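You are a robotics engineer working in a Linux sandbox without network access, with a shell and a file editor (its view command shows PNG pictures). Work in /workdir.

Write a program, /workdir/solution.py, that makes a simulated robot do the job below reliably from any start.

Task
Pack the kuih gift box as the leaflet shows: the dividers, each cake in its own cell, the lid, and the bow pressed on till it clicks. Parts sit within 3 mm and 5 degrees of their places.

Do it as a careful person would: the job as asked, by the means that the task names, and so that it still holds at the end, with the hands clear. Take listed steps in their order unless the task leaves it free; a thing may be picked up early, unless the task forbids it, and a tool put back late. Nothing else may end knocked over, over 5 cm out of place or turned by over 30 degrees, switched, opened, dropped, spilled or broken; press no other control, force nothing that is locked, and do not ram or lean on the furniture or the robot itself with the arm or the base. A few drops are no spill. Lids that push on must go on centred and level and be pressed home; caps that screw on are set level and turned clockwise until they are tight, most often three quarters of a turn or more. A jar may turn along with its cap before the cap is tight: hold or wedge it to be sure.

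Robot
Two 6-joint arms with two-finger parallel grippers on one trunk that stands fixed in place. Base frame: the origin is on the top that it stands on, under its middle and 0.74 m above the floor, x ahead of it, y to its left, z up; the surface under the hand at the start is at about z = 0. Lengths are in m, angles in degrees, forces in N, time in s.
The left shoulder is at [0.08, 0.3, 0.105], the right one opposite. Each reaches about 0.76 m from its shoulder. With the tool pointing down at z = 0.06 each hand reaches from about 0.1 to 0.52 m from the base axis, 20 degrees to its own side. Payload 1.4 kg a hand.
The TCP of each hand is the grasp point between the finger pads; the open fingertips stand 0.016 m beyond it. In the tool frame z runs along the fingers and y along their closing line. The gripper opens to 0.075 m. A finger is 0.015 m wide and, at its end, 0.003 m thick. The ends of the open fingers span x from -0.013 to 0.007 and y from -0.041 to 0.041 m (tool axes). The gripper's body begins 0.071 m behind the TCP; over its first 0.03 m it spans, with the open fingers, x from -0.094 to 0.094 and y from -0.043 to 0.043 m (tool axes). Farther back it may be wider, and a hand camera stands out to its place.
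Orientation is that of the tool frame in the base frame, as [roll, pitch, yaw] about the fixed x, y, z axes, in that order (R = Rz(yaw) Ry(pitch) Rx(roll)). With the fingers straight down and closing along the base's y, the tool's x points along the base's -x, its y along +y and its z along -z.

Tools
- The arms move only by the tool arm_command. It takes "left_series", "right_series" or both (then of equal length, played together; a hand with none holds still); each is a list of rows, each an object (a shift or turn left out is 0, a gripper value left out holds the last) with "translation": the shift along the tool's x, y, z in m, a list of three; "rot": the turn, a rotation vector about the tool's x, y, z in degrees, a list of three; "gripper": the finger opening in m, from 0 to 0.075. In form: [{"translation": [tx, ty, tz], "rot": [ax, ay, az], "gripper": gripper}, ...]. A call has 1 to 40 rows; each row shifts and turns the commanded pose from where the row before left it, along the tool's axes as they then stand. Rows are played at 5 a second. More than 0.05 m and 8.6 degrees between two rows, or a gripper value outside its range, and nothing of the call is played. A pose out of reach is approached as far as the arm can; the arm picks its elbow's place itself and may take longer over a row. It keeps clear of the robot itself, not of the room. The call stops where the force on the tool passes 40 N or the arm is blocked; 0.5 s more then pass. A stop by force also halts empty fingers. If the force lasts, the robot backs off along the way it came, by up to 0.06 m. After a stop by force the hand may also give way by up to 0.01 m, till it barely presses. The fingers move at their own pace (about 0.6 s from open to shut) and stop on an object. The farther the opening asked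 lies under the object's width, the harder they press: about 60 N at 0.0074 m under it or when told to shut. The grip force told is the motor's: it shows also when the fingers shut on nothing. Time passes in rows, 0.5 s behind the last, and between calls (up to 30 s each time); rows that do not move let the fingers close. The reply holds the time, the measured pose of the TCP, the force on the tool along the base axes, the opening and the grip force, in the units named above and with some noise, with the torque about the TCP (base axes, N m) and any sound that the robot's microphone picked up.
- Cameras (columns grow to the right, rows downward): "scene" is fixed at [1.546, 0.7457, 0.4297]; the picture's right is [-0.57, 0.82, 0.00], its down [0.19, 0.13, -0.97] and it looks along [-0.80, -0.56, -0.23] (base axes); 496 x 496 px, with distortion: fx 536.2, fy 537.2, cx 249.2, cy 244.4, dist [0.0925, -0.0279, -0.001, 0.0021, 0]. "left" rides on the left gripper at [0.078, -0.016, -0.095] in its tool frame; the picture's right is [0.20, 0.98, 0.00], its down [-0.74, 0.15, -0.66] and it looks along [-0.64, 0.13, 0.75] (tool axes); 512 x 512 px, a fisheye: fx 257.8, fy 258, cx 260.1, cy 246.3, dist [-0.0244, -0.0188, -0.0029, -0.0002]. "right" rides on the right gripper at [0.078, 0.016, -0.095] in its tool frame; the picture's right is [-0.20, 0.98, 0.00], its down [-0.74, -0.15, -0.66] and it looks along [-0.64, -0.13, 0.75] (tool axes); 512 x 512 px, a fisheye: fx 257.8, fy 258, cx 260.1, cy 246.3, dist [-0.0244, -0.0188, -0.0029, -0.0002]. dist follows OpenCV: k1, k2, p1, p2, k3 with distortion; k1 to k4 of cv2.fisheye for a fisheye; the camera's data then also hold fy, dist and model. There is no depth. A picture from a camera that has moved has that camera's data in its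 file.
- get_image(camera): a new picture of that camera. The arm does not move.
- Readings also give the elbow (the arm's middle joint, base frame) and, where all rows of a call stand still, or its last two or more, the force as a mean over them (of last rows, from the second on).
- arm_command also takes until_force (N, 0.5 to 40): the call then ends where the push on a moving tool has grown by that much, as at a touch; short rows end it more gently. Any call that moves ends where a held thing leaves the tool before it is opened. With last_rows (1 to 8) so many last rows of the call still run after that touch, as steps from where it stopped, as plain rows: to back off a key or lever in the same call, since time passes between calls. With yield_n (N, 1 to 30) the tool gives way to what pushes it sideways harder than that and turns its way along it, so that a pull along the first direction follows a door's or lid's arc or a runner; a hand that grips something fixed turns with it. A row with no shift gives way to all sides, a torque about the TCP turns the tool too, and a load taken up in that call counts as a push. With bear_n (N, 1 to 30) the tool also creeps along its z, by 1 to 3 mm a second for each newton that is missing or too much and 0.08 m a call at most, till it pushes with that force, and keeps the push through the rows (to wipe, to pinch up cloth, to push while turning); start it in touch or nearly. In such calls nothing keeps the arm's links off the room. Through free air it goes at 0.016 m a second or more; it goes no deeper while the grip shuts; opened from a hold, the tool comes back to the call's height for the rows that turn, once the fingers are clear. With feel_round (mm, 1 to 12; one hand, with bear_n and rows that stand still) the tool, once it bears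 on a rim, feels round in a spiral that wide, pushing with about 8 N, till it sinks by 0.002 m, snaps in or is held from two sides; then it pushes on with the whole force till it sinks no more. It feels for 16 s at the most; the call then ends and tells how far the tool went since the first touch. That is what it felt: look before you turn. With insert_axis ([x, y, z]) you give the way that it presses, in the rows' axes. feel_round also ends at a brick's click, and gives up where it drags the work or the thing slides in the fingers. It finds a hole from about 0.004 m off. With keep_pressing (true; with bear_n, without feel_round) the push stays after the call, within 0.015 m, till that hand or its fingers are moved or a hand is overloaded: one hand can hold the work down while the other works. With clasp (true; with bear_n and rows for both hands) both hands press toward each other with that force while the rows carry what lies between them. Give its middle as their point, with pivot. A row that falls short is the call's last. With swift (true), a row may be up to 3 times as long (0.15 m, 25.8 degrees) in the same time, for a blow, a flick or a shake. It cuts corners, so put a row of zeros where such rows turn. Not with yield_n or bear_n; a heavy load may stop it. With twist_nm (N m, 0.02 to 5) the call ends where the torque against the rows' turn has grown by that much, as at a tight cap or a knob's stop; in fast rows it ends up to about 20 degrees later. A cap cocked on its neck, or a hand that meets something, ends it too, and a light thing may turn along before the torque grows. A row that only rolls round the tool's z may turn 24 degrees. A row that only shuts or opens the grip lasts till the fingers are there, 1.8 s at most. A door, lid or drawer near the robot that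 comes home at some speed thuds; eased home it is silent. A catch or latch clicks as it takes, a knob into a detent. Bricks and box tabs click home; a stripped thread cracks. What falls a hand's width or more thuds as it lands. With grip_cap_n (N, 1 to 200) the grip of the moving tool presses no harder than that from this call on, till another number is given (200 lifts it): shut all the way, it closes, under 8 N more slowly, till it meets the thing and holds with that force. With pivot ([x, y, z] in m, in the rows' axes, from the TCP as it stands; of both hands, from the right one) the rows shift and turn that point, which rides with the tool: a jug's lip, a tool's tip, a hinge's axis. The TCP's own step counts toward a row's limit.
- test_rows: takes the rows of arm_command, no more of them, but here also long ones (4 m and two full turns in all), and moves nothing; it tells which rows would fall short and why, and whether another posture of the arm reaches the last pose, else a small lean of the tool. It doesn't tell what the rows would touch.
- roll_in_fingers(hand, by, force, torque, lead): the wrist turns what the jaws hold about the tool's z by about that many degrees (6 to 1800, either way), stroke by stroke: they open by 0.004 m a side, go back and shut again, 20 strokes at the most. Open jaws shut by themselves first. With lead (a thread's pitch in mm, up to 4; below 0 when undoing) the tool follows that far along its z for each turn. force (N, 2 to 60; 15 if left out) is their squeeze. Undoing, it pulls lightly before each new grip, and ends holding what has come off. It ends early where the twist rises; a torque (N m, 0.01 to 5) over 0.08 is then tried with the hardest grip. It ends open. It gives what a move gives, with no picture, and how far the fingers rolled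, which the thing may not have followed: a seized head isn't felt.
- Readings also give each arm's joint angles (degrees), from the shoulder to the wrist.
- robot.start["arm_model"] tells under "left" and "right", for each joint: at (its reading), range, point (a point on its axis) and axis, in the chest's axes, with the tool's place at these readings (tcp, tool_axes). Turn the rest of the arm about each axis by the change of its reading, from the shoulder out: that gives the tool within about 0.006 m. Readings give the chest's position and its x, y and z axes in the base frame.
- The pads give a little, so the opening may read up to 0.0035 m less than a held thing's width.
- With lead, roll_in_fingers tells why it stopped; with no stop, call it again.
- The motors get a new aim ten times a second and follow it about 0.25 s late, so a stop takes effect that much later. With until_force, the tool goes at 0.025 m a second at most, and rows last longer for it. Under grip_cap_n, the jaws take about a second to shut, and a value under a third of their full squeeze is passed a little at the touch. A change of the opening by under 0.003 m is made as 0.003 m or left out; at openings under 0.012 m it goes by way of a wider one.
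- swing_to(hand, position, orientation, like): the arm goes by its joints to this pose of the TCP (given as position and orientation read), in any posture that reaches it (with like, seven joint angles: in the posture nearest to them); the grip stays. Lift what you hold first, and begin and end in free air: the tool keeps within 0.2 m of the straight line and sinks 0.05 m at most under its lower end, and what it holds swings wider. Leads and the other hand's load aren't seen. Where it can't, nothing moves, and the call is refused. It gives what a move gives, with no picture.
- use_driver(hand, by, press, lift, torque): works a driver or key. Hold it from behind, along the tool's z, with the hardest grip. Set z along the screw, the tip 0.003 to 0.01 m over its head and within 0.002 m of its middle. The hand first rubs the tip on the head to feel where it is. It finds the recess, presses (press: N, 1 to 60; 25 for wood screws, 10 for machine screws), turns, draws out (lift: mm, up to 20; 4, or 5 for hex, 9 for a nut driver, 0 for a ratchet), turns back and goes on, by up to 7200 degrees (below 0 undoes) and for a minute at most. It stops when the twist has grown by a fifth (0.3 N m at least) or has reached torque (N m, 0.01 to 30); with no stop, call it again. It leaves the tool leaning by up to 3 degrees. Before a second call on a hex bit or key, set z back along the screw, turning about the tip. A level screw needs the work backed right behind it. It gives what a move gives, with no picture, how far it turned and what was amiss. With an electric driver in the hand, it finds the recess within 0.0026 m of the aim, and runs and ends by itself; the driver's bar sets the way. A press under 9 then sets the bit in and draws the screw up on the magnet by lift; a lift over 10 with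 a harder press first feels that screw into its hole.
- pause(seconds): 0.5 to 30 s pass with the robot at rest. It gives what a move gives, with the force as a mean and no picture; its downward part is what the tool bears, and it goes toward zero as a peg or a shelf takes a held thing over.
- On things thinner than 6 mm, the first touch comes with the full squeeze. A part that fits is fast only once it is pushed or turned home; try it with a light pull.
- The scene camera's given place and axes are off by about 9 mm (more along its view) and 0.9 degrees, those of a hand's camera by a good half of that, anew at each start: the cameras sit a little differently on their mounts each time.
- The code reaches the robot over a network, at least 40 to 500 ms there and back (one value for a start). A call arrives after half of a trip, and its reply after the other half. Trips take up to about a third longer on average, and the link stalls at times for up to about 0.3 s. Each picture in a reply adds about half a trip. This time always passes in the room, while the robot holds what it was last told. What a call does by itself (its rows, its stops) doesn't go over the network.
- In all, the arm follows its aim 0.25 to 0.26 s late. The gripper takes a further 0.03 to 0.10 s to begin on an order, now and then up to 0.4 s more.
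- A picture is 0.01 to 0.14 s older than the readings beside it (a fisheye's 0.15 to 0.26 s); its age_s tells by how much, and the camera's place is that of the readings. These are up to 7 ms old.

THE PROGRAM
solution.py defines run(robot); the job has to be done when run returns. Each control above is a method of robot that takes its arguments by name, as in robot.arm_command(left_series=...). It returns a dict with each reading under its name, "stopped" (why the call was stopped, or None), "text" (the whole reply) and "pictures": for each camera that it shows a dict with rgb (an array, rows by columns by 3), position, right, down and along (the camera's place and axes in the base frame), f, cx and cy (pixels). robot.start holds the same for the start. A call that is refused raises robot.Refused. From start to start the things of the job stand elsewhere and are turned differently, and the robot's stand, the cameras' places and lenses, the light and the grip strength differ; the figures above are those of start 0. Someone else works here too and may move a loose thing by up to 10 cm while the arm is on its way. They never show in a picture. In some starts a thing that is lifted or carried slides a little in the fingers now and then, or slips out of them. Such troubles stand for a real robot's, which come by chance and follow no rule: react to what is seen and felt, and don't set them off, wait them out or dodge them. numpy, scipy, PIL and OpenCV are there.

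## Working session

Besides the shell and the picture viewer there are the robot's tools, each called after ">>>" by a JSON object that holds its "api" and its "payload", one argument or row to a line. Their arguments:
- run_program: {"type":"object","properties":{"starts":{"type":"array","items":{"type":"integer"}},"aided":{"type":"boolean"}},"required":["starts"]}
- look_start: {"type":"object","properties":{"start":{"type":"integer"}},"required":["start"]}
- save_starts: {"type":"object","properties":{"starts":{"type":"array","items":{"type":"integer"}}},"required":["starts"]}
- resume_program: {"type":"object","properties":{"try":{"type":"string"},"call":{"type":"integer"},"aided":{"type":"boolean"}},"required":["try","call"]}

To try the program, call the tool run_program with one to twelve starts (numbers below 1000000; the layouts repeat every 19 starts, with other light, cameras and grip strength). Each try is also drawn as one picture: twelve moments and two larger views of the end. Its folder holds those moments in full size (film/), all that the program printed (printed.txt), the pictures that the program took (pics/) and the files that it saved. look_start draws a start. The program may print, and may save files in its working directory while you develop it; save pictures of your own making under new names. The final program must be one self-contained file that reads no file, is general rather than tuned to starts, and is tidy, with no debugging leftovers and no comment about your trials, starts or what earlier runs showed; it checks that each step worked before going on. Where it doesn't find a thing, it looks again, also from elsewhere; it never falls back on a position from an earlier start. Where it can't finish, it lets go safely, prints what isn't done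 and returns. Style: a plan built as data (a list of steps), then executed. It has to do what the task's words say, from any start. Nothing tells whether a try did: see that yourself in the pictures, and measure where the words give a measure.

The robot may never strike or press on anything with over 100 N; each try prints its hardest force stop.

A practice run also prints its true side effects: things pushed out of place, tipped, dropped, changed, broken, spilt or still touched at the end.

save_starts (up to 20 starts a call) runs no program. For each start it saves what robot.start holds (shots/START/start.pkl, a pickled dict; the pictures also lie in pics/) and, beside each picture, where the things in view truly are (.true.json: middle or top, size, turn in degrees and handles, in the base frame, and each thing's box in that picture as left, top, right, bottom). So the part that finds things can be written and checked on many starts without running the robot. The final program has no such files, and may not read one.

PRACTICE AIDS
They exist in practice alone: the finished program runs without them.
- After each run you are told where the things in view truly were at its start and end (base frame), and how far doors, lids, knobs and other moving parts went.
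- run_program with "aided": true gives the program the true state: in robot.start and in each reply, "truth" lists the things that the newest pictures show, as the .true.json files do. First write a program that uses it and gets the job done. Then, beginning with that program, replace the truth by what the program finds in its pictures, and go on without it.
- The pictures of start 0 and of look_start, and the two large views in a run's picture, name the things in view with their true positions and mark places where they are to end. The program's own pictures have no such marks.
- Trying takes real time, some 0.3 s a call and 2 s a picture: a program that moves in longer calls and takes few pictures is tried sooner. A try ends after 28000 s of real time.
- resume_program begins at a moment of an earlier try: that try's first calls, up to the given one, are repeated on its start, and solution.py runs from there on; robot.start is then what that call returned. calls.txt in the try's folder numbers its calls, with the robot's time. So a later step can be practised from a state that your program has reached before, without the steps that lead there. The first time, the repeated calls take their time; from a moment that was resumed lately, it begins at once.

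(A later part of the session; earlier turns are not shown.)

```bash
cd /workdir/dev; wc -l src/*.py; cat src/i_ways.py
```

```text
   210 src/a_geometry.py
   206 src/b_things.py
   304 src/c_seeing.py
   171 src/d_belief.py
   115 src/e_eye.py
   144 src/f_arm.py
   283 src/g_world.py
   165 src/h_moves.py
   402 src/i_ways.py
   394 src/j_work.py
    68 src/k_plan.py
  2462 total
# ---------------------------------------------------------------- choosing grips

def pinch(x, low, tilt):
    """The tool in a thing's axes, its pads at x and its lowest point at low (mm), tilted by so many degrees."""
    rise = (9 if tilt > 0 else 1) * np.sin(tilt * DEG) + 8 * np.cos(tilt * DEG)
    return shift(x * MM, 0, (low + rise) * MM) @ leaning(tilt) @ shift(2 * MM, 0, -6 * MM)


def fingertip(tilt):
    """The tool, tilted by so many degrees, with its shut fingertips at the origin."""
    return leaning(tilt) @ shift(-np.minimum(3 + np.asarray(tilt) / 3, 6.5) * MM, 0, -14.5 * MM)


def side_tip(tilt, roll):
    """The tool, tilted, splayed and rolled onto either side, with its lower fingertip at the origin."""
    return leaning(tilt) @ about(2, roll * np.pi / 2) @ shift(-3 * MM, roll * (SPLAY / 2 + 2.7 * MM), -14 * MM)


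def dipped(grasp, height, along, dip):
    """A divider in this grip on its way into its place: raised, moved ahead, and its far end dipped (degrees)."""
    ahead = -np.sign(grasp[..., 0, 0])
    far_end = shift(ahead * LENGTH / 2)
    return shift(ahead * along, 0, height - FLOOR) @ far_end @ about(1, ahead * dip * DEG) @ inv(far_end)


@contextlib.contextmanager
def supposing(places):
    """Lets things stand elsewhere, each on what it stands on now, for the length of a thought."""
    known = {thing: thing.local for thing in places}
    try:
        for thing in places:
            thing.local = places[thing]
        yield
    finally:
        for thing in places:
            thing.local = known[thing]


def shares(parts):
    """Weights for these parts by which each family counts the same."""
    families = [part.family for part in parts]
    return np.array([1 / families.count(family) / len(set(families)) for family in families])


class Hold:
    """The ways to grip a kind of thing: variants (tool pose, cost), each in all turns of the thing's symmetry.

    The fingers open by spare beyond its width, and never shut farther on a soft thing than it gives (mm).
    """

    def __init__(self, turns, variants, width, spare, force, give=None):
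        poses, costs = zip(*variants)
        self.turns = about(2, np.arange(turns) * 2 * np.pi / turns)[:, None]
        self.grasps = self.turns @ np.array(poses)
        self.costs, self.width, self.spare, self.force = np.array(costs), width * MM, spare * MM, force
        self.shut = (width - give) * MM if give else 0


def upright(low, tilts, cost=0):
    return [(pinch(0, low, tilt), cost + ((tilt - 12) / 30) ** 2) for tilt in tilts]


CAKE_TILTS = (-8, 2, 12, 20, 28, 35, 42)
DIVIDER = Hold(2, [(pinch(x, 12.5, tilt), (tilt / 50) ** 4 + max(-x - 50 + tilt / 3, 0) ** 2 / 1500)
                   for x in (-77, -70, -62, -54, -46, -8) for tilt in (0, 10, 20, 28, 35, 41, 46, 50, 53, 55)]
               + [(pinch(12, 12.5, tilt), .5 + abs(tilt) / 40) for tilt in (-20, -10, 0, 10)]
               + [(pinch(-83, 12.5, tilt), (tilt / 50) ** 4 + .5) for tilt in (46, 50, 53, 56, 59)], 3, 14, 200)
HOLDS = {
    'yellow divider': DIVIDER,
    'white divider': DIVIDER,
    **{tint + ' cake': Hold(4, upright(6, CAKE_TILTS) + upright(13, CAKE_TILTS, 1.5), 32, 18.4, 1, 7.7)
       for tint in ('pink', 'yellow', 'blue', 'green')},
    'red cake': Hold(24, upright(4.5, CAKE_TILTS), 34, 18.7, 1, 8),
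    'lid': Hold(4, [(about(2, turn * DEG) @ pose, cost) for turn in range(0, 90, 15)
                    for pose, cost in upright(21.5, (0, 10, 18, 25, 32, 38, 44))], 15.6, 22, 200),
    'bow': Hold(24, upright(13, CAKE_TILTS), 45, 17, 4, 13.5),
    'box': Hold(4, [(shift(0, 91.5 * MM) @ about(2, turn) @ pinch(x, 23, tilt), (tilt / 45) ** 2 + abs(x) / 150)
                    for turn in (0, np.pi) for x in (-59, 0, 59) for tilt in (0, 12, 24, 36, 46)], 3, 18, 30),
}
RUN_UP = 7.3 * MM       # gentle fingers shut 3 mm at a time: from this far off their third step takes a soft thing
PICK_LIFTS = ((0, 0), (.012, .003), (.028, .028))       # up and back along the tool: at the thing, above it, hovering
PUT_LIFTS = ((0, 0), (.05, 0))
DRAW = 55 * MM                                          # how far a divider may be drawn out and still stand in its slot
DIP = 4.5
SPLAY = 50 * MM
LID_BEARINGS = square(78, 16, 3)                        # where a fingertip may bear on the lid to slide it (mm)
FOOTPRINTS = dict(box=(92, 92), lid=(96, 96), rack=(89, 60))      # half their sides (mm)


def footing(plan, thing, poses):
    """The least room round a flat thing at each pose."""
    points = np.array(brick(*np.linspace(-1, 1, 13) * np.c_[list(FOOTPRINTS[thing.kind])], [0]))
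    return View.sample(plan, World.cells(apply(poses, points * MM))).min(-1)


class Slides:
    """The poses to which a flat thing can be slid over a floor plan, and how long the way to each is."""

    def __init__(self, thing, plan, turns=0):
        nodes = np.moveaxis(np.mgrid[-35:36, -35:36, -turns:turns + 1], 0, -1)
        self.nodes, self.start, self.pitch = nodes.reshape(-1, 3), thing.pose, np.array([.012, .012, 7.5 * DEG])
        home, room = len(self.nodes) // 2, np.full(len(self.nodes), -1.)
        poses = self.poses(self.nodes)
        roomy = View.sample(plan, World.cells(poses[:, :3, 3])) > min(FOOTPRINTS[thing.kind]) * MM - .015
        roomy[home] = True
        room[roomy] = footing(plan, thing, poses[roomy])
        free = np.flatnonzero(room >= min(room[home] - MM, 5 * MM))
        a, b = free[cKDTree(self.nodes[free]).query_pairs(1.8, output_type='ndarray').T]
        tight = 5 * np.exp(-(room[a] + room[b]) / .015) + 120 * np.exp(-(room[a] + room[b]) / .006)
        weights = norm((self.nodes[a] - self.nodes[b]) * self.pitch * [1, 1, .15]) * (1 + tight)
        self.lengths, self.before = dijkstra(csr_matrix((weights, (a, b)), room.shape * 2), False, home, True)
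        self.goals = np.flatnonzero(np.isfinite(self.lengths))

    def poses(self, nodes):
        x, y, turn = (nodes * self.pitch).T
        return shift(x, y) @ self.start @ about(2, turn)

    def path(self, goal):
        """The poses on the way to a goal, smoothed."""
        way = [goal]
        while self.before[way[0]] >= 0:
            way.insert(0, self.before[way[0]])
        nodes = self.nodes[np.pad(way, 2, 'edge')]
        return self.poses((nodes[:-2] + nodes[1:-1] + nodes[2:]) / 3)


@dataclass
class Way:
    """One way to put a part in: the arm, the thing, the tool in the thing's axes and the thing's place in the box."""
    cost: float
    arm: Arm
    thing: Thing
    grasp: np.ndarray
    place: np.ndarray


@dataclass
class Haul:
    """One way to slide a thing: the fingers' opening, its poses and the tool's, and where things stand after it."""
    arm: Arm
    thing: Thing
    opening: float
    path: np.ndarray
    poses: np.ndarray
    after: dict

    @property
    def grasp(self):
        return inv(self.path[0]) @ self.poses[0]

    def sweep(self):
        """Balls that fill the room that it takes."""
        hand = self.arm.balls(self.arm.joints_for(np.r_[self.poses, raised(self.poses, *PICK_LIFTS[-1])]), self.opening)
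        return np.concatenate([*hand, *carry(self.path, self.thing.bulk.balls)])


class Planner(Mover):
    """Weighs the grips by reach and by room."""

    def __init__(self, robot):
        super().__init__(robot)
        self.packed, self.clicked, self.setbacks = {}, False, 0

    def gape(self, thing):
        """How far the fingers open to take a thing; in a cell there is less room."""
        hold = HOLDS[thing.kind]
        in_box = thing.family == 'cake' and self.level(thing.kind, thing.pose) == FLOOR
        return hold.width + (RUN_UP if in_box else hold.spare)

    def efforts(self, arm, poses, lifts, opening=None, but=()):
        """The cost of having the tool at each pose and above it; room counts if an opening is given."""
        q = arm.joints_for(np.array([raised(poses, *lift) for lift in lifts]))
        cost = arm.strain(q).max(0)
        able = np.isfinite(cost)
        if opening is not None and able.any():
            room = self.room(arm, q[:, able], opening, but, alone=True).min(0)
            cost[able] += np.where(room > MM, 3 * MM / np.maximum(room, MM), np.inf)
        return cost

    def grasps(self, thing):
        """The tool's possible poses in a thing's axes, by turn and variant; a held thing has but one variant."""
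        hold = HOLDS[thing.kind]
        return hold.turns @ inv(thing.local) if self.holder(thing) else hold.grasps

    def picks(self, arm, thing, but=()):
        hold = HOLDS[thing.kind]
        if self.holder(thing):
            return np.where((np.arange(len(hold.turns))[:, None] == 0) & (arm.held is thing), 0, np.inf)
        under = [self.rack] * ('divider' in thing.kind) + [self.tray] * ('cake' in thing.kind)
        poses = thing.pose @ hold.grasps
        return hold.costs + self.efforts(arm, poses, PICK_LIFTS, self.gape(thing), (thing, *under, *but))

    def puts(self, arm, part, boxes, but=None):
        places, grasps = (boxes @ part.place)[..., None, None, :, :], self.grasps(self.spares(part)[0])
        opening = but and HOLDS[part.kind].width + 5 * MM
        if part.family != 'divider':
            return self.efforts(arm, places @ grasps, PUT_LIFTS, opening, but)
        elbow = arm.joints_for(places @ dipped(grasps, .032, .002, DIP) @ grasps)[..., 2] / DEG
        stretch = np.where(elbow > 8, 4 * np.exp((8 - elbow) / 6), np.inf)
        return self.efforts(arm, raised(places @ grasps, .008), PUT_LIFTS, opening, but) + stretch

    def spares(self, part):
        """The things that may serve as a part: the one that was taken for it, or else those not yet packed."""
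        if part in self.packed:
            return [self.packed[part]]
        return [thing for thing in self.found(*self.packed.values()) if thing.kind == part.kind]

    def way(self, part, things=None):
        """The best way to put a part in with the box where it stands, or None."""
        best, grasps = None, self.grasps(self.spares(part)[0])
        for arm, thing in itertools.product(self.arms, things or self.spares(part)):
            picks = self.picks(arm, thing)
            if np.isfinite(picks).any():
                puts = self.puts(arm, part, self.box.pose, (thing,))
                costs = picks.min(0) + puts.min(0) + .3 * norm(arm.pose[:3, 3] - thing.pose[:3, 3])
                k = (costs + self.dice.random(len(costs)) * max(self.setbacks - 1, 0)).argmin()
                if costs[k] < (best.cost if best else np.inf):
                    grasp = grasps[picks[:, k].argmin(), k]
                    best = Way(costs[k], arm, thing, grasp, part.place @ grasps[puts[:, k].argmin(), k] @ inv(grasp))
        return best

    def righting(self, cake):
        """The best arm, grasp and tool pose to stand a tumbled cake on the table, as nearly upright as it goes."""
        depths, tilts, choices = np.array([0, 6]), np.arange(-30, 57, 4), []
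        pads = shift(2 * MM, 0, -(6 + depths) * MM)
        rolled = shift(z=cake.shape.middle[2]) @ about(1, np.arange(0, 360, 8) * DEG)
        grasps = (HOLDS[cake.kind].turns[:, None] @ rolled[:, None] @ pads).reshape(-1, len(depths), 4, 4)
        spots = GRID[::5, ::5][self.floor_plan(cake)[::5, ::5] > .045]
        slants = 12 * (1 - (leaning(tilts) @ inv(grasps[:, :1]))[..., 2, 2])
        for arm in self.arms:
            picks = self.efforts(arm, cake.pose @ grasps, PICK_LIFTS, self.gape(cake), [cake]) + depths / 10
            headings = np.arctan2(*(spots - arm.chain.base[:2]).T[::-1])
            tools = flat(*spots.T, headings, .016)[:, None] @ leaning(tilts)
            puts = self.efforts(arm, tools @ pads[0], PUT_LIFTS, self.gape(cake), [cake])
            puts += 3 * norm(spots - cake.pose[:2, 3])[:, None]
            costs = picks.min(1)[:, None] + slants + puts.min(0)
            k, tilt = np.unravel_index(costs.argmin(), costs.shape)
            grasp, tool = grasps[k, picks[k].argmin()], tools[puts[:, tilt].argmin(), tilt] @ pads[picks[k].argmin()]
            lowest = apply(tool @ inv(grasp), np.concatenate(cake.shape.corners))[:, 2].min()
            choices.append((costs.min(), arm, grasp, raised(tool, MM - lowest)))
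        cost, *best = min(choices, key=lambda choice: choice[0])
        if np.isinf(cost):
            raise Setback(f'there is no way to take up the fallen {cake.kind}')
        return best

    def drag(self, thing, path, *but):
        """The best haul that leads a thing along a path in a grip, or None; things in but are no obstacle."""
        grasps, gape, choices = HOLDS[thing.kind].grasps.reshape(-1, 4, 4), self.gape(thing), []
        for arm in (arm for arm in self.arms if arm.held is None):
            cost = self.picks(arm, thing, but).ravel() + arm.strain(arm.joints_for(path[:, None] @ grasps)).max(0)
            choices += [(cost[k], arm, path @ grasps[k]) for k in np.argsort(cost)[:8] if np.isfinite(cost[k])]
        for _, arm, poses in sorted(choices, key=lambda choice: choice[0]):
            q = arm.joints_for(np.r_[poses, [raised(poses[-1], *PICK_LIFTS[-1])]])
            riding = thing, thing.parent, *self.contents(thing, thing.parent or thing)
            room = self.room(arm, q, gape, (*riding, *but), alone=True)
            if np.isfinite(arm.strain(q)).all() and room.min() > (6 * MM if thing is self.box else MM):
                return Haul(arm, thing, gape, path, poses, {thing: path[-1]})

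    def beyond(self, points, reach):
        """How far past a reach each point lies from the arm that is nearer to it."""
        return np.maximum(np.min([norm((points - arm.chain.base)[..., :2]) for arm in self.arms], 0) - reach, 0)

    def too_far(self, dividers):
        """How much nearer a divider at each pose has to come for an easy grip; told by where the wrist would be."""
        return self.beyond(apply(dividers, [(-.205, 0, 0), (.205, 0, 0)]), .472).min(-1)

    def swing(self, but):
        """The rack's pose that has its dividers best in reach; it stays so near its place that it may be left there."""
        rack, plan = self.rack, self.floor_plan(self.rack, *but)
        aside, turn = np.array(brick(np.linspace(-.03, .03, 7), np.linspace(-22, 22, 9) * DEG, [0])).T[:2]
        poses = np.r_[[rack.pose], (rack.pose if rack.home is None else rack.home) @ flat(0, aside, turn)]
        worst = self.too_far(poses[:, None] @ np.array([divider.local for divider in self.contents(rack)])).max(-1)
        fuss = np.array([apart(rack.pose, pose) @ [.1, .02] for pose in poses]) + .01 * (np.arange(len(poses)) > 0)
        rooms = footing(plan, rack, poses)
        costs = np.maximum(worst - DRAW + .015, 0) + fuss
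        return poses[np.where(rooms >= min(rooms[0], 4 * MM), costs, np.inf).argmin()]

    def drawn_out(self, divider, rack):
        """Where a divider is best drawn to along its slot, with the rack at this pose."""
        start = rack @ divider.local
        lack = self.too_far(start)
        ends = start @ shift(np.array([-1, 1]) * min(lack + .01, DRAW) - divider.local[0, 3])
        end = ends[self.too_far(ends).argmin()]
        return start if lack < .02 or self.too_far(end) > lack - .012 else end

    def tugs(self, *but):
        """The hauls that bring far dividers within reach along their slots; the first also swings the rack."""
        rack, hauls, after, marks = self.rack, [], {}, np.linspace(0, 1, 6)
        goal = self.swing(but) if self.contents(rack) else None
        for divider in sorted(self.contents(rack), key=lambda divider: self.too_far(divider.pose)):
            with supposing(after):
                end = self.drawn_out(divider, goal)
                swung = between(rack.pose, goal, marks) @ divider.local
                path = np.r_[swung, between(swung[-1], end, marks[1:])]
                haul = apart(divider.pose, end) @ [1, .1] > .01 and self.drag(divider, path, *but)
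            if haul:
                haul.after = {rack: goal, divider: inv(goal) @ end}
                hauls, after = hauls + [haul], after | haul.after
        return hauls

    def touches(self, but):
        """For each arm: the tool poses with a fingertip on the lid, their costs and their sides of its middle."""
        spots, touches = apply(self.lid.pose, np.array(LID_BEARINGS) * MM), []
        tilts, yaws = np.arange(30, 73, 6), np.arange(-30, 31, 10)[:, None, None]
        for arm, roll in itertools.product(self.arms, (-1, 1)):
            headings = np.arctan2(*(spots - arm.chain.base).T[1::-1]) + yaws * DEG
            poses = (frame(spots) @ about(2, headings) @ side_tip(tilts, roll)[:, None]).reshape(-1, 4, 4)
            costs = self.efforts(arm, raised(poses, 6 * MM), PICK_LIFTS, SPLAY, but) + poses[:, 2, 2] / 3
            sides, able = np.resize(unit((spots - self.lid.pose[:3, 3])[:, :2]), (len(poses), 2)), costs < 1.8
            touches += [(arm, poses[able], costs[able], sides[able])] * int(able.any())
        return touches

    def rub(self, touches, path, *but):
        """The best haul that draws the lid along a path, trailing behind a fingertip; or None."""
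        moves, but, least, best = path @ inv(path[0]), (self.lid, *but), 3.5, None
        for arm, starts, efforts, sides in touches:
            askew = 4 * (1 - sides @ unit(moves[-1, :2, 3]))
            some = np.argsort(efforts + askew + self.efforts(arm, moves[-1] @ starts, PICK_LIFTS))[:40]
            poses = moves[:, None] @ starts[some]
            efforts = np.maximum(efforts[some], self.efforts(arm, poses[-1], PICK_LIFTS, SPLAY, but))
            efforts += askew[some] + self.efforts(arm, poses[::3], PICK_LIFTS[:1], SPLAY, but).max(0)
            if efforts.min() < least:
                least = efforts.min()
                best = Haul(arm, self.lid, SPLAY, path, poses[:, efforts.argmin()], {self.lid: path[-1]})
        return best

    def lid_lack(self, poses):
        """How much nearer the lid has to come for an easy grip on its stud."""
        return self.beyond(poses[..., :3, 3], .6)

    def lid_haul(self, *but):
        """The best haul that brings the lid within reach or nearer to it, or None; things in but are no obstacle."""
        but = [*but, *self.contents(*but)]
        slides, touches = Slides(self.lid, self.floor_plan(self.lid, *but)), self.touches(but)
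        goals = slides.poses(slides.nodes[slides.goals])
        costs = self.lid_lack(goals) + .1 * slides.lengths[slides.goals]
        for _ in range(40):
            k = costs.argmin()
            if costs[k] > self.lid_lack(self.lid.pose) - .01:
                return None
            haul = self.rub(touches, slides.path(slides.goals[k]), *but)
            if haul:
                return haul
            costs[norm((goals - goals[k])[:, :3, 3]) < .02] = np.inf

    def poke(self, point):
        """The best arm and tool pose to press on a point from above."""
        tilts, choices = np.arange(0, 50, 5), []
        for arm in self.arms:
            poses = frame(point) @ about(2, np.arctan2(*(point - arm.chain.base)[1::-1])) @ fingertip(tilts)
            costs = self.efforts(arm, poses, ((-.01, 0), (.04, 0))) + tilts / 30 + norm(arm.pose[:3, 3] - point)
            choices.append((costs.min(), arm, poses[costs.argmin()]))
        return min(choices, key=lambda choice: choice[0])[1:]

    def ease(self, parts):
        """What these parts cost on average with the box where it stands; it weighs most that the first can go in."""
        costs = [[way.cost if way else 20 for way in (self.way(part, [thing]) for thing in self.spares(part))]
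                 for part in parts]
        return shares(parts) @ [np.mean(each) for each in costs] + 40 * (min(costs[0]) >= 20)

    def guess_ease(self, parts, poses):
        """The same for the box at each of many poses, going by the reach alone."""
        total = np.zeros(len(poses))
        for part, share in zip(parts, shares(parts)):
            costs = np.full((len(self.spares(part)), len(poses)), 20.)
            for arm in self.arms:
                picks = np.array([self.picks(arm, thing, (self.box,)).min(0) for thing in self.spares(part)])
                if np.isfinite(picks).any():
                    costs = np.minimum(costs, (picks[:, None] + self.puts(arm, part, poses).min(1)).min(-1))
            total += share * costs.mean(0)
        return total

    def stand(self, parts, hauls=()):
        """The haul to a better stand for the box, clear of other hauls, and the turn of its axes there; or None."""
        box, after = self.box, {thing: place for haul in hauls for thing, place in haul.after.items()}
        swept = np.concatenate([haul.sweep() for haul in hauls] + [[(0, 0, 9, 0)]])
        with supposing(after):
            now = self.ease(parts) if box.bulk.gap(box.pose, swept) > 5 * MM else np.inf
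        if now < 2:
            return None
        slides = Slides(box, self.floor_plan(box), 12)
        column, row, turn = slides.nodes[slides.goals].T
        goals = slides.goals[((column + row) % 2 == 0) & (turn % 2 == 0)]
        goals = goals[footing(self.floor_plan(box, balls=swept), box, slides.poses(slides.nodes[goals])) > .011]
        labels = np.array([0] if self.contents(box) else [0, np.pi / 2])
        goals, labels = np.repeat(goals, len(labels)), np.tile(labels, len(goals))
        poses, fuss = slides.poses(slides.nodes[goals]) @ about(2, labels), .5 + slides.lengths[goals] * .7
        with supposing(after):
            rough = fuss + self.guess_ease(parts, poses)
        best = None
        for tried in range(60):
            if not rough.min(initial=np.inf) < now - .1 or best and tried > 14:
                break
            k = rough.argmin()
            alike = (norm((poses - poses[k])[:, :3, 3]) < .03) & (abs(wrap(yaw_of(poses) - yaw_of(poses[k]))) < .3)
            rough[alike] = np.inf
            with supposing(after | {box: poses[k]}):
                cost = self.ease(parts) + fuss[k]
            drag = cost < now and self.drag(box, slides.path(goals[k]))
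            if drag:
                now, best = cost, (drag, labels[k])
        return best
```

```bash
cd /workdir/dev; cat src/j_work.py src/k_plan.py
```

```text
# ---------------------------------------------------------------- the work

TRIES = 7
SET_DOWN = spread(1.5, 1.5, 1.5, 1, 1, 2)       # how far a thing may move as the fingers shut on it or let it go
ON_TABLE = spread(2, 2, .3, .1, .1, 1.5)


class Packer(Planner):
    """Does the steps of the plan, and checks each."""

    def confirm(self, arm, *things):
        """Makes sure by a picture that these things are there, and about where they were thought to be."""
        expected = [thing.pose for thing in things]
        self.look(arm, *things)
        for thing, pose in zip(things, expected):
            if thing.missed or thing.seen < self.looks - 1:
                raise Setback(f'the {thing.kind} is not seen', thing)
            if thing.parent is not arm.tool and self.astray(thing, pose, .012, 10 * DEG):
                raise Setback(f'the {thing.kind} is not where it was')

    @staticmethod
    def astray(thing, pose, *limits):
        """Whether a thing is farther from a pose than a distance or an angle, in all turns of its symmetry."""
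        spin = yaw_of(inv(pose) @ thing.pose)
        spin -= wrap(spin, thing.period) * (thing.period > 45 * DEG)
        return (apart(pose @ about(2, spin), thing.pose) > limits).any()

    def shift_tool(self, arm, *goals, **how):
        if arm.line(*goals, **how):
            raise Setback('the hand was stopped')

    def lower(self, arm, *goals, within=6 * MM, stride=.004):
        """Lowers a held part slowly, and makes sure that it has not come to rest on something."""
        self.shift_tool(arm, *goals, stride=stride)
        if (arm.pose - goals[-1])[2, 3] > within:
            raise Setback(f'the {arm.held.kind} is caught on its way down')

    def back_off(self, arm):
        """Lifts the tool clear: straight up, or backward too where the reach runs out."""
        upward = raised(arm.pose, .05)
        if arm.strain(arm.joints_for(upward)) < .6:
            self.shift_tool(arm, upward, loosely=True)
        else:
            self.shift_tool(arm, *[raised(arm.pose, *lift) for lift in PICK_LIFTS[1:]], stride=.008, loosely=True)

    def clear(self, arm):
        """Backs off if the tool is down among the things."""
        if arm.pose[2, 3] < .07 + .025 * (self.lid.parent is self.box):
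            self.back_off(arm)

    @staticmethod
    def grips(arm, hold):
        """Whether the shut fingers have a thing of the right width between them."""
        if hold.shut:
            return arm.opening < hold.width + 4 * MM and (arm.opening > hold.shut + MM or arm.squeeze > 2)
        return .35 * hold.width < arm.opening < hold.width + 4 * MM and arm.squeeze > 5

    def seize(self, arm, thing, grasp):
        """Brings the open fingers round a thing, looking on the way, and shuts them."""
        hold, gape = HOLDS[thing.kind], self.gape(thing)
        wide = hold.width + hold.spare
        self.go(self.use(arm), arm.joints_for(raised(thing.pose @ grasp, *PICK_LIFTS[-1])), grip=wide)
        if gape < wide:
            arm.grip(gape)
        self.confirm(arm, thing)
        self.shift_tool(arm, raised(thing.pose @ grasp, *PICK_LIFTS[1]))
        self.confirm(arm, thing)
        arm.settle(thing.pose @ grasp, MM * (1 + arm.strain(arm.q)))
        if hold.shut:
            arm.grip(hold.width + RUN_UP)
        arm.grip(hold.shut, hold.force)
        if not self.grips(arm, hold):
            arm.grip(gape)
            raise Setback(f'the grip on the {thing.kind} is amiss', thing)
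        arm.held, thing.taken_at, thing.taken_from = thing, arm.pose, thing.parent
        squared = untwist(inv(arm.pose) @ thing.pose @ grasp) * [1, 0, 1, 0, 1, 0]
        thing.put(arm.tool, arm.pose @ twist(squared) @ inv(grasp), np.zeros(6))
        self.belief.loosen(thing, .6 * thing.play())

    def release(self, arm, parent, spare=8 * MM):
        thing, arm.held = arm.held, None
        thing.put(parent, thing.pose, SET_DOWN)
        arm.grip(HOLDS[thing.kind].width + spare)

    def lay_flat(self, thing, doubt, parent=None):
        pose = thing.pose
        thing.put(parent, flat(*pose[:2, 3], yaw_of(pose), self.level(thing.kind, pose)), doubt)

    def slide(self, haul):
        """Takes the box by its wall, and leads it over the table."""
        arm = haul.arm
        self.seize(arm, self.box, haul.grasp)
        self.shift_tool(arm, *raised(haul.poses[1:], 1.5 * MM), haul.poses[-1], stride=.012)
        self.release(arm, None, 14 * MM)
        self.lay_flat(self.box, ON_TABLE)
        self.back_off(arm)
        self.confirm(arm, self.box)

    def tug(self, haul):
        """Takes a divider by its tip, swings the rack with it and draws it along its slot."""
        arm, divider, rack = haul.arm, haul.thing, self.rack
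        self.seize(arm, divider, haul.grasp)
        rack.home = rack.pose if rack.home is None else rack.home
        poses = haul.poses @ inv(haul.poses[0]) @ arm.pose
        arm.line(*poses[1:], stride=.006)
        arm.line(arm.pose)
        self.release(arm, None, 14 * MM)
        rack.local = divider.pose @ inv(haul.after[divider])
        self.lay_flat(rack, spread(6, 2, .3, .1, .1, 2))
        divider.put(rack, rack.pose @ haul.after[divider], IN_RACK * [3, 2, 1, 4, 1, 4])
        self.back_off(arm)
        self.confirm(arm, divider)

    def stroke(self, haul):
        """Draws the lid along with a fingertip that bears lightly on it."""
        arm, lid, grasp = self.use(haul.arm), self.lid, haul.grasp
        self.go(arm, arm.joints_for(raised(lid.pose @ grasp, *PICK_LIFTS[-1])), grip=haul.opening)
        self.confirm(arm, lid)
        self.shift_tool(arm, raised(lid.pose @ grasp, *PICK_LIFTS[1]))
        self.confirm(arm, lid)
        start = lid.pose
        arm.settle(raised(start @ grasp, 6 * MM), MM)
        self.shift_tool(arm, raised(start @ grasp, -10 * MM), stride=.004)
        if abs(arm.pose - start @ grasp)[2, 3] > 4.5 * MM:
            raise Setback('the fingertip has missed the lid', lid)
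        touch = arm.pose
        stopped = arm.line(*raised(haul.path[1:] @ inv(haul.path[0]) @ start @ grasp, -10 * MM), stride=.007)
        lid.put(None, frame((arm.pose - touch)[:3, 3] * [1, 1, 0]) @ start, ROUGH / 2)
        if stopped:
            raise Setback('the hand was stopped', lid)
        self.back_off(arm)
        self.inspect(lid)

    def stage(self, parts, hauls=()):
        """Slides the box to where these parts go in with ease, and out of the way of these hauls."""
        stand = self.stand(parts, hauls)
        if stand:
            drag, turn = stand
            if (apart(drag.path[0], drag.path[-1]) > (.008, 2 * DEG)).any():
                self.slide(drag)
            self.box.relabel(turn)

    def draw_dividers(self, parts):
        """Brings far dividers within reach; the box makes way if need be."""
        self.stage(parts, self.tugs(self.box))
        for _ in range(6):
            hauls = self.tugs()
            if not hauls:
                return
            self.tug(hauls[0])

    def draw_lid(self, parts):
        """Brings a far lid within reach, stroke by stroke; the box makes way if need be."""
        for _ in range(4):
            if self.lid_lack(self.lid.pose) < .02:
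                return
            haul, unhindered = self.lid_haul(), self.lid_haul(self.box)
            lack = self.lid_lack(haul.path[-1]) if haul else np.inf
            if unhindered and self.lid_lack(unhindered.path[-1]) < lack - .015:
                self.stage(parts, [unhindered])
                haul = self.lid_haul()
            if haul is None:
                return
            self.stroke(haul)

    def bearing(self, way, offset):
        """The tool pose that has the held part at its place, but for an offset in the place's axes."""
        return self.seat(way.thing, way.place) @ offset @ inv(way.thing.local)

    def seat(self, thing, place):
        """A place in the base frame; the bow's goes by the lid as it truly sits."""
        pose = self.box.pose @ place
        return frame(apply(self.lid.pose, [(0, 0, STUD_FOOT)])[0], pose[:3, :3]) if thing is self.bow else pose

    def set_cake(self, way):
        arm = way.arm
        self.shift_tool(arm, self.bearing(way, shift(z=.04)))
        self.confirm(arm, way.thing, self.box)
        self.lower(arm, self.bearing(way, shift(z=.038)), self.bearing(way, shift(z=.004)), stride=.008)
        arm.settle(self.bearing(way, shift(z=MM)), .7 * MM)
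        self.release(arm, self.box)
        self.lay_flat(way.thing, ON_TABLE, self.box)

    def slot_divider(self, way):
        """Dips the far end in behind the rim, leads it to the far wall and lowers the near end after it."""
        arm, pose = way.arm, lambda *stage: self.bearing(way, dipped(way.grasp, *stage))
        self.shift_tool(arm, pose(.05, -.009, 2), pose(.036, -.009, DIP))
        for height in (.033, .032):
            self.confirm(arm, way.thing, self.box)
            arm.settle(pose(height, -.009, DIP), MM, .12)
        heights = FLOOR + np.arange(0, .011, MM)
        q = arm.joints_for(np.array([pose(height, 0, 0) for height in heights]))
        low = heights[np.argmax(np.r_[self.room(arm, q, .011)[:-1] > MM, True])]
        self.shift_tool(arm, pose(.032, .002, DIP), stride=.004)
        self.lower(arm, pose(.031, .003, 0), pose(.02, .003, 0))
        home = pose(low - 2 * MM, .002, 0)
        self.lower(arm, home, within=14 * MM)
        short = (arm.pose - home)[2, 3] - 2 * MM
        if short > 3 * MM:      # the far end hangs low in the fingers, and has met the floor first
            dip = -short / (LENGTH / 2 + abs(way.grasp[0, 3])) / DEG
            self.lower(arm, pose(low - 2 * MM + short, .002, dip), within=7 * MM)
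        self.release(arm, self.box)
        way.thing.put(self.box, self.box.pose @ way.place, IN_SLOTS)

    def press_on(self, way):
        """Lowers the lid or the bow onto its seat, centred and level; the lid is pressed home as it is held."""
        arm, under = way.arm, self.lid if way.thing is self.bow else self.box
        aside = self.dice.uniform(-1, 1, 2) * min(self.setbacks, 2) * .7 * MM
        self.shift_tool(arm, self.bearing(way, shift(z=.024)))
        for height in (.02, .017 if way.thing is self.bow else .019):
            self.confirm(arm, way.thing, under)
            arm.settle(self.bearing(way, shift(*aside, height)), .6 * MM, way.thing.shape.radius)
        goal = self.bearing(way, shift(*aside, .004))
        self.shift_tool(arm, goal, stride=.004)
        short = (arm.pose - goal)[:3, 3]
        if short[2] > 6 * MM or norm(short[:2]) > 4.5 * MM:
            raise Setback(f'the {way.thing.kind} is caught on its way down', way.thing, under)
        self.clicked = arm.press(8 if way.thing is self.lid else 2) and way.thing is self.bow
        self.release(arm, self.box, 12 * MM)
        self.belief.loosen(way.thing, ASKEW / 2)

    def click_bow(self):
        """Presses on the bow's top with the shut fingertips till it clicks."""
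        top = lambda: apply(self.bow.pose, [(0, 0, self.bow.shape.high[2])])[0]
        arm, pose = self.poke(top())
        self.go(self.use(arm), arm.joints_for(raised(pose, .03)))
        arm.grip(0, 20)
        self.confirm(arm, self.bow, self.lid)
        pose = frame(top() - (pose @ [.003, 0, .0145, 0])[:3], pose[:3, :3])
        arm.settle(raised(pose, .005))
        self.shift_tool(arm, pose)
        self.clicked = arm.press(37)
        self.back_off(arm)
        self.look(arm, self.bow, self.lid)

    def sits(self, part):
        """Whether a part is seen at its place; before saying no, looks again from elsewhere."""
        thing = self.packed.get(part)
        within = (min(1.6 + .2 * self.setbacks, 2.2) if part.family == 'cake' else 3.5) * MM
        if thing is None or thing.parent is not self.box:
            return False
        for again in (False, True):
            if again or thing.seen != self.looks or part.family == 'divider':
                self.inspect(thing)
            if part.family == 'divider':
                ends = apply(inv(self.box.pose @ part.place) @ thing.pose, brick((-.085, .085), [0], [HEIGHT]))
                if (abs(ends[:, 1:] - [0, HEIGHT]) < 3.5 * MM).all():
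                    thing.put(self.box, self.box.pose @ part.place, SNUG)
                    return True
            elif thing is self.lid:
                if self.lid_is_home():
                    return True
            elif not self.astray(thing, self.seat(thing, part.place), within, 3.5 * DEG):
                return True
        return False

    def lid_is_home(self):
        """The lid lies low and level only with the rim inside it; then it also tells where the box stands."""
        lid, box = self.lid, self.box
        level = flat(*lid.pose[:2, 3], yaw_of(lid.pose), LID_SEAT)
        if self.astray(lid, level, 3 * MM, 2 * DEG) or self.astray(lid, box.pose, .05, 20 * DEG):
            return False
        box.local = shift(*(level - box.pose)[:2, 3]) @ box.local
        lid.put(box, level, 3 * SNUG)
        return True

    def choose(self, part, ahead):
        """A way to put a part in; the lid or the box is first brought within reach where that is needed."""
        way = self.way(part)
        if part.kind == 'lid' and self.lid.parent is None and not (way and way.cost < 1.5):
            self.draw_lid([part])
            way = self.way(part)
        if way is None:
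            self.stage([part, *ahead])
            way = self.way(part)
        if way is None:
            under = self.lid if self.covered(self.box) else self.box
            raise Setback(f'there is no way to take the {part.kind} to its place', *self.spares(part), under)
        return way

    def bring(self, part, way):
        """Takes a part and brings it to its place."""
        arm, thing = way.arm, way.thing
        if arm.held is None:
            self.seize(arm, thing, way.grasp)
            self.packed[part] = thing
            self.back_off(arm)
            self.confirm(arm, thing)
        self.go(self.use(arm), arm.joints_for(self.bearing(way, shift(z=PUT_LIFTS[-1][0]))))
        self.confirm(arm, thing, self.lid if thing is self.bow else self.box)
        dict(divider=self.slot_divider, cake=self.set_cake, lid=self.press_on, bow=self.press_on)[part.family](way)
        self.back_off(arm)
        self.look(arm, thing, *[self.box] * (not self.covered(self.box)))

    def pack(self, part, ahead):
        """Puts a part in its place, unless it is there, and checks it; those ahead count if the box must move."""
        if not self.sits(part):
            self.bring(part, self.choose(part, ahead))
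            if not self.sits(part):
                raise Setback(f'the {part.kind} does not sit right')
        if part.kind == 'bow' and not self.clicked:
            self.click_bow()
            if not (self.clicked and self.sits(part)):
                raise Setback('the bow has not clicked home')

    def locate(self, cake):
        """Looks at a tumbled cake from here and there, till one picture bears out the one before."""
        for _ in range(4):
            believed = cake.pose
            self.inspect(cake)
            if not self.astray(cake, believed, 6 * MM, 10 * DEG):
                return
        raise Setback(f'it is not clear how the {cake.kind} lies')

    def set_upright(self, cake):
        """Turns a tumbled cake over, as often as it takes to make it stand flat."""
        for _ in range(4):
            self.locate(cake)
            pose, level = cake.pose, self.level(cake.kind, cake.pose)
            if not self.astray(cake, flat(*pose[:2, 3], yaw_of(pose), level), 7 * MM, 7 * DEG):
                cake.tumbled = False
                return self.lay_flat(cake, ON_TABLE, self.box if level == FLOOR else None)
            arm, grasp, goal = self.righting(cake)
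            self.seize(arm, cake, grasp)
            self.back_off(arm)
            self.go(arm, arm.joints_for(raised(goal, PUT_LIFTS[-1][0])))
            self.lower(arm, goal, stride=.006)
            self.release(arm, None)
            self.back_off(arm)
        raise Setback(f'the {cake.kind} will not stand upright')

    def recover(self, doubted):
        """Gets the hands clear after a setback, looks for what is in doubt and sets up what has fallen."""
        for arm in self.arms:
            thing = arm.held
            if thing:
                arm.send(arm.aim[None].repeat(4, 0))
            if thing is self.box:
                self.release(arm, None, 14 * MM)
                self.lay_flat(thing, ON_TABLE)
            elif thing and not self.grips(arm, HOLDS[thing.kind]):
                arm.held, doubted = None, {thing, *doubted}
                self.lay_flat(thing, ROUGH)
                if thing.family == 'cake':
                    thing.tumble()
            self.clear(arm)
        for thing in [thing for thing in self.things if thing in doubted or thing.tumbled]:
            arm = self.holder(thing)
            if arm and thing is not self.bow and not thing.tumbled:     # the round bow can hang askew unseen
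                self.park(arm)
                if self.look(arm, thing):
                    continue
            if arm:
                self.put_back(arm)
            self.inspect(thing)
            if thing.tumbled:
                self.set_upright(thing)

    def put_back(self, arm):
        """Returns a held part to where it was taken from."""
        thing = arm.held
        self.go(self.use(arm), arm.joints_for(raised(thing.taken_at, *PICK_LIFTS[-1])))
        self.shift_tool(arm, *[raised(thing.taken_at, *lift) for lift in PICK_LIFTS[1::-1]], stride=.004)
        self.release(arm, thing.taken_from)
        if thing.family != 'divider':
            self.lay_flat(thing, 3 * ON_TABLE, thing.parent)
        self.back_off(arm)

    def persist(self, job, *details):
        """Does a job, and takes it up afresh after a setback."""
        doubted = None
        for self.setbacks in range(TRIES):
            try:
                if doubted is not None:
                    self.recover(doubted)
                return job(self, *details)
            except (Setback, self.robot.Refused) as setback:
                print('Setback:', setback)
                doubted = getattr(setback, 'doubted', ())
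        raise Setback('too many setbacks')

    def let_go(self):
        """Puts back what a hand still holds, and tucks both arms in."""
        for arm in self.arms:
            try:
                self.persist(Packer.withdraw, arm)
            except Setback:
                print(f'The {arm.side} arm could not be tucked in.')

    def withdraw(self, arm):
        if arm.held:
            self.put_back(arm)
        self.clear(arm)
        self.park(arm)
# ---------------------------------------------------------------- the plan

@dataclass(eq=False)
class Part:
    """One part of the leaflet: its picture's number, its kind and its place in the box's axes."""
    picture: int
    kind: str
    place: np.ndarray

    @property
    def family(self):
        return self.kind.split()[-1]


@dataclass
class Step:
    """One step of the plan: what it is called, the packer's job that does it, and that job's arguments."""
    title: str
    job: Callable
    details: tuple = ()


def in_cell(picture, tint, column, row):
    return Part(picture, tint + ' cake', shift(column * PITCH, row * PITCH, FLOOR))


def packing(parts, later=()):
    """A step for each of these parts; they and the later ones are to go in with the box in one place."""
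    return [Step(f'put in the {part.kind} of picture {part.picture}', Packer.pack, (part, [*parts[k + 1:], *later]))
            for k, part in enumerate(parts)]


DIVIDERS = [Part(2, 'yellow divider', flat(0, PITCH / 2, 0, FLOOR)),
            Part(2, 'yellow divider', flat(0, -PITCH / 2, 0, FLOOR)),
            Part(3, 'white divider', flat(PITCH / 2, 0, np.pi / 2, FLOOR)),
            Part(3, 'white divider', flat(-PITCH / 2, 0, np.pi / 2, FLOOR))]
CAKES = [in_cell(4, 'yellow', 1, 1), in_cell(4, 'pink', 0, 1), in_cell(4, 'blue', -1, 1),
         in_cell(5, 'red', 0, 0), in_cell(5, 'green', 1, 0), in_cell(5, 'green', -1, 0),
         in_cell(6, 'blue', 1, -1), in_cell(6, 'pink', 0, -1), in_cell(6, 'yellow', -1, -1)]
LID = Part(7, 'lid', shift(z=LID_SEAT))
BOW = Part(8, 'bow', shift(z=LID_SEAT + STUD_FOOT))

PLAN = [
    Step('lift the hands', Packer.rise),
    Step('find everything', Packer.survey),
    Step('draw far dividers within reach', Packer.draw_dividers, (DIVIDERS,)),
    Step('stand the box for the dividers', Packer.stage, (DIVIDERS,)),
    *packing(DIVIDERS),
    Step('draw a far lid within reach', Packer.draw_lid, ([*CAKES, LID, BOW],)),
    Step('stand the box for the cakes', Packer.stage, ([*CAKES, LID, BOW],)),
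    *packing(CAKES, [LID, BOW]),
    *[Step(f'check the {cake.kind} of picture {cake.picture} again', Packer.pack, (cake, [])) for cake in CAKES],
    Step('press the lid on', Packer.pack, (LID, [BOW])),
    Step('press the bow on till it clicks', Packer.pack, (BOW, [])),
]


def run(robot):
    packer, left = Packer(robot), list(PLAN)
    try:
        while left:
            packer.persist(left[0].job, *left[0].details)
            left.pop(0)
    except Setback as setback:
        print(f'Gave up: {setback}. Not done:', '; '.join(step.title for step in left))
    packer.let_go()
    if not left:
        print('The box is packed.')
```

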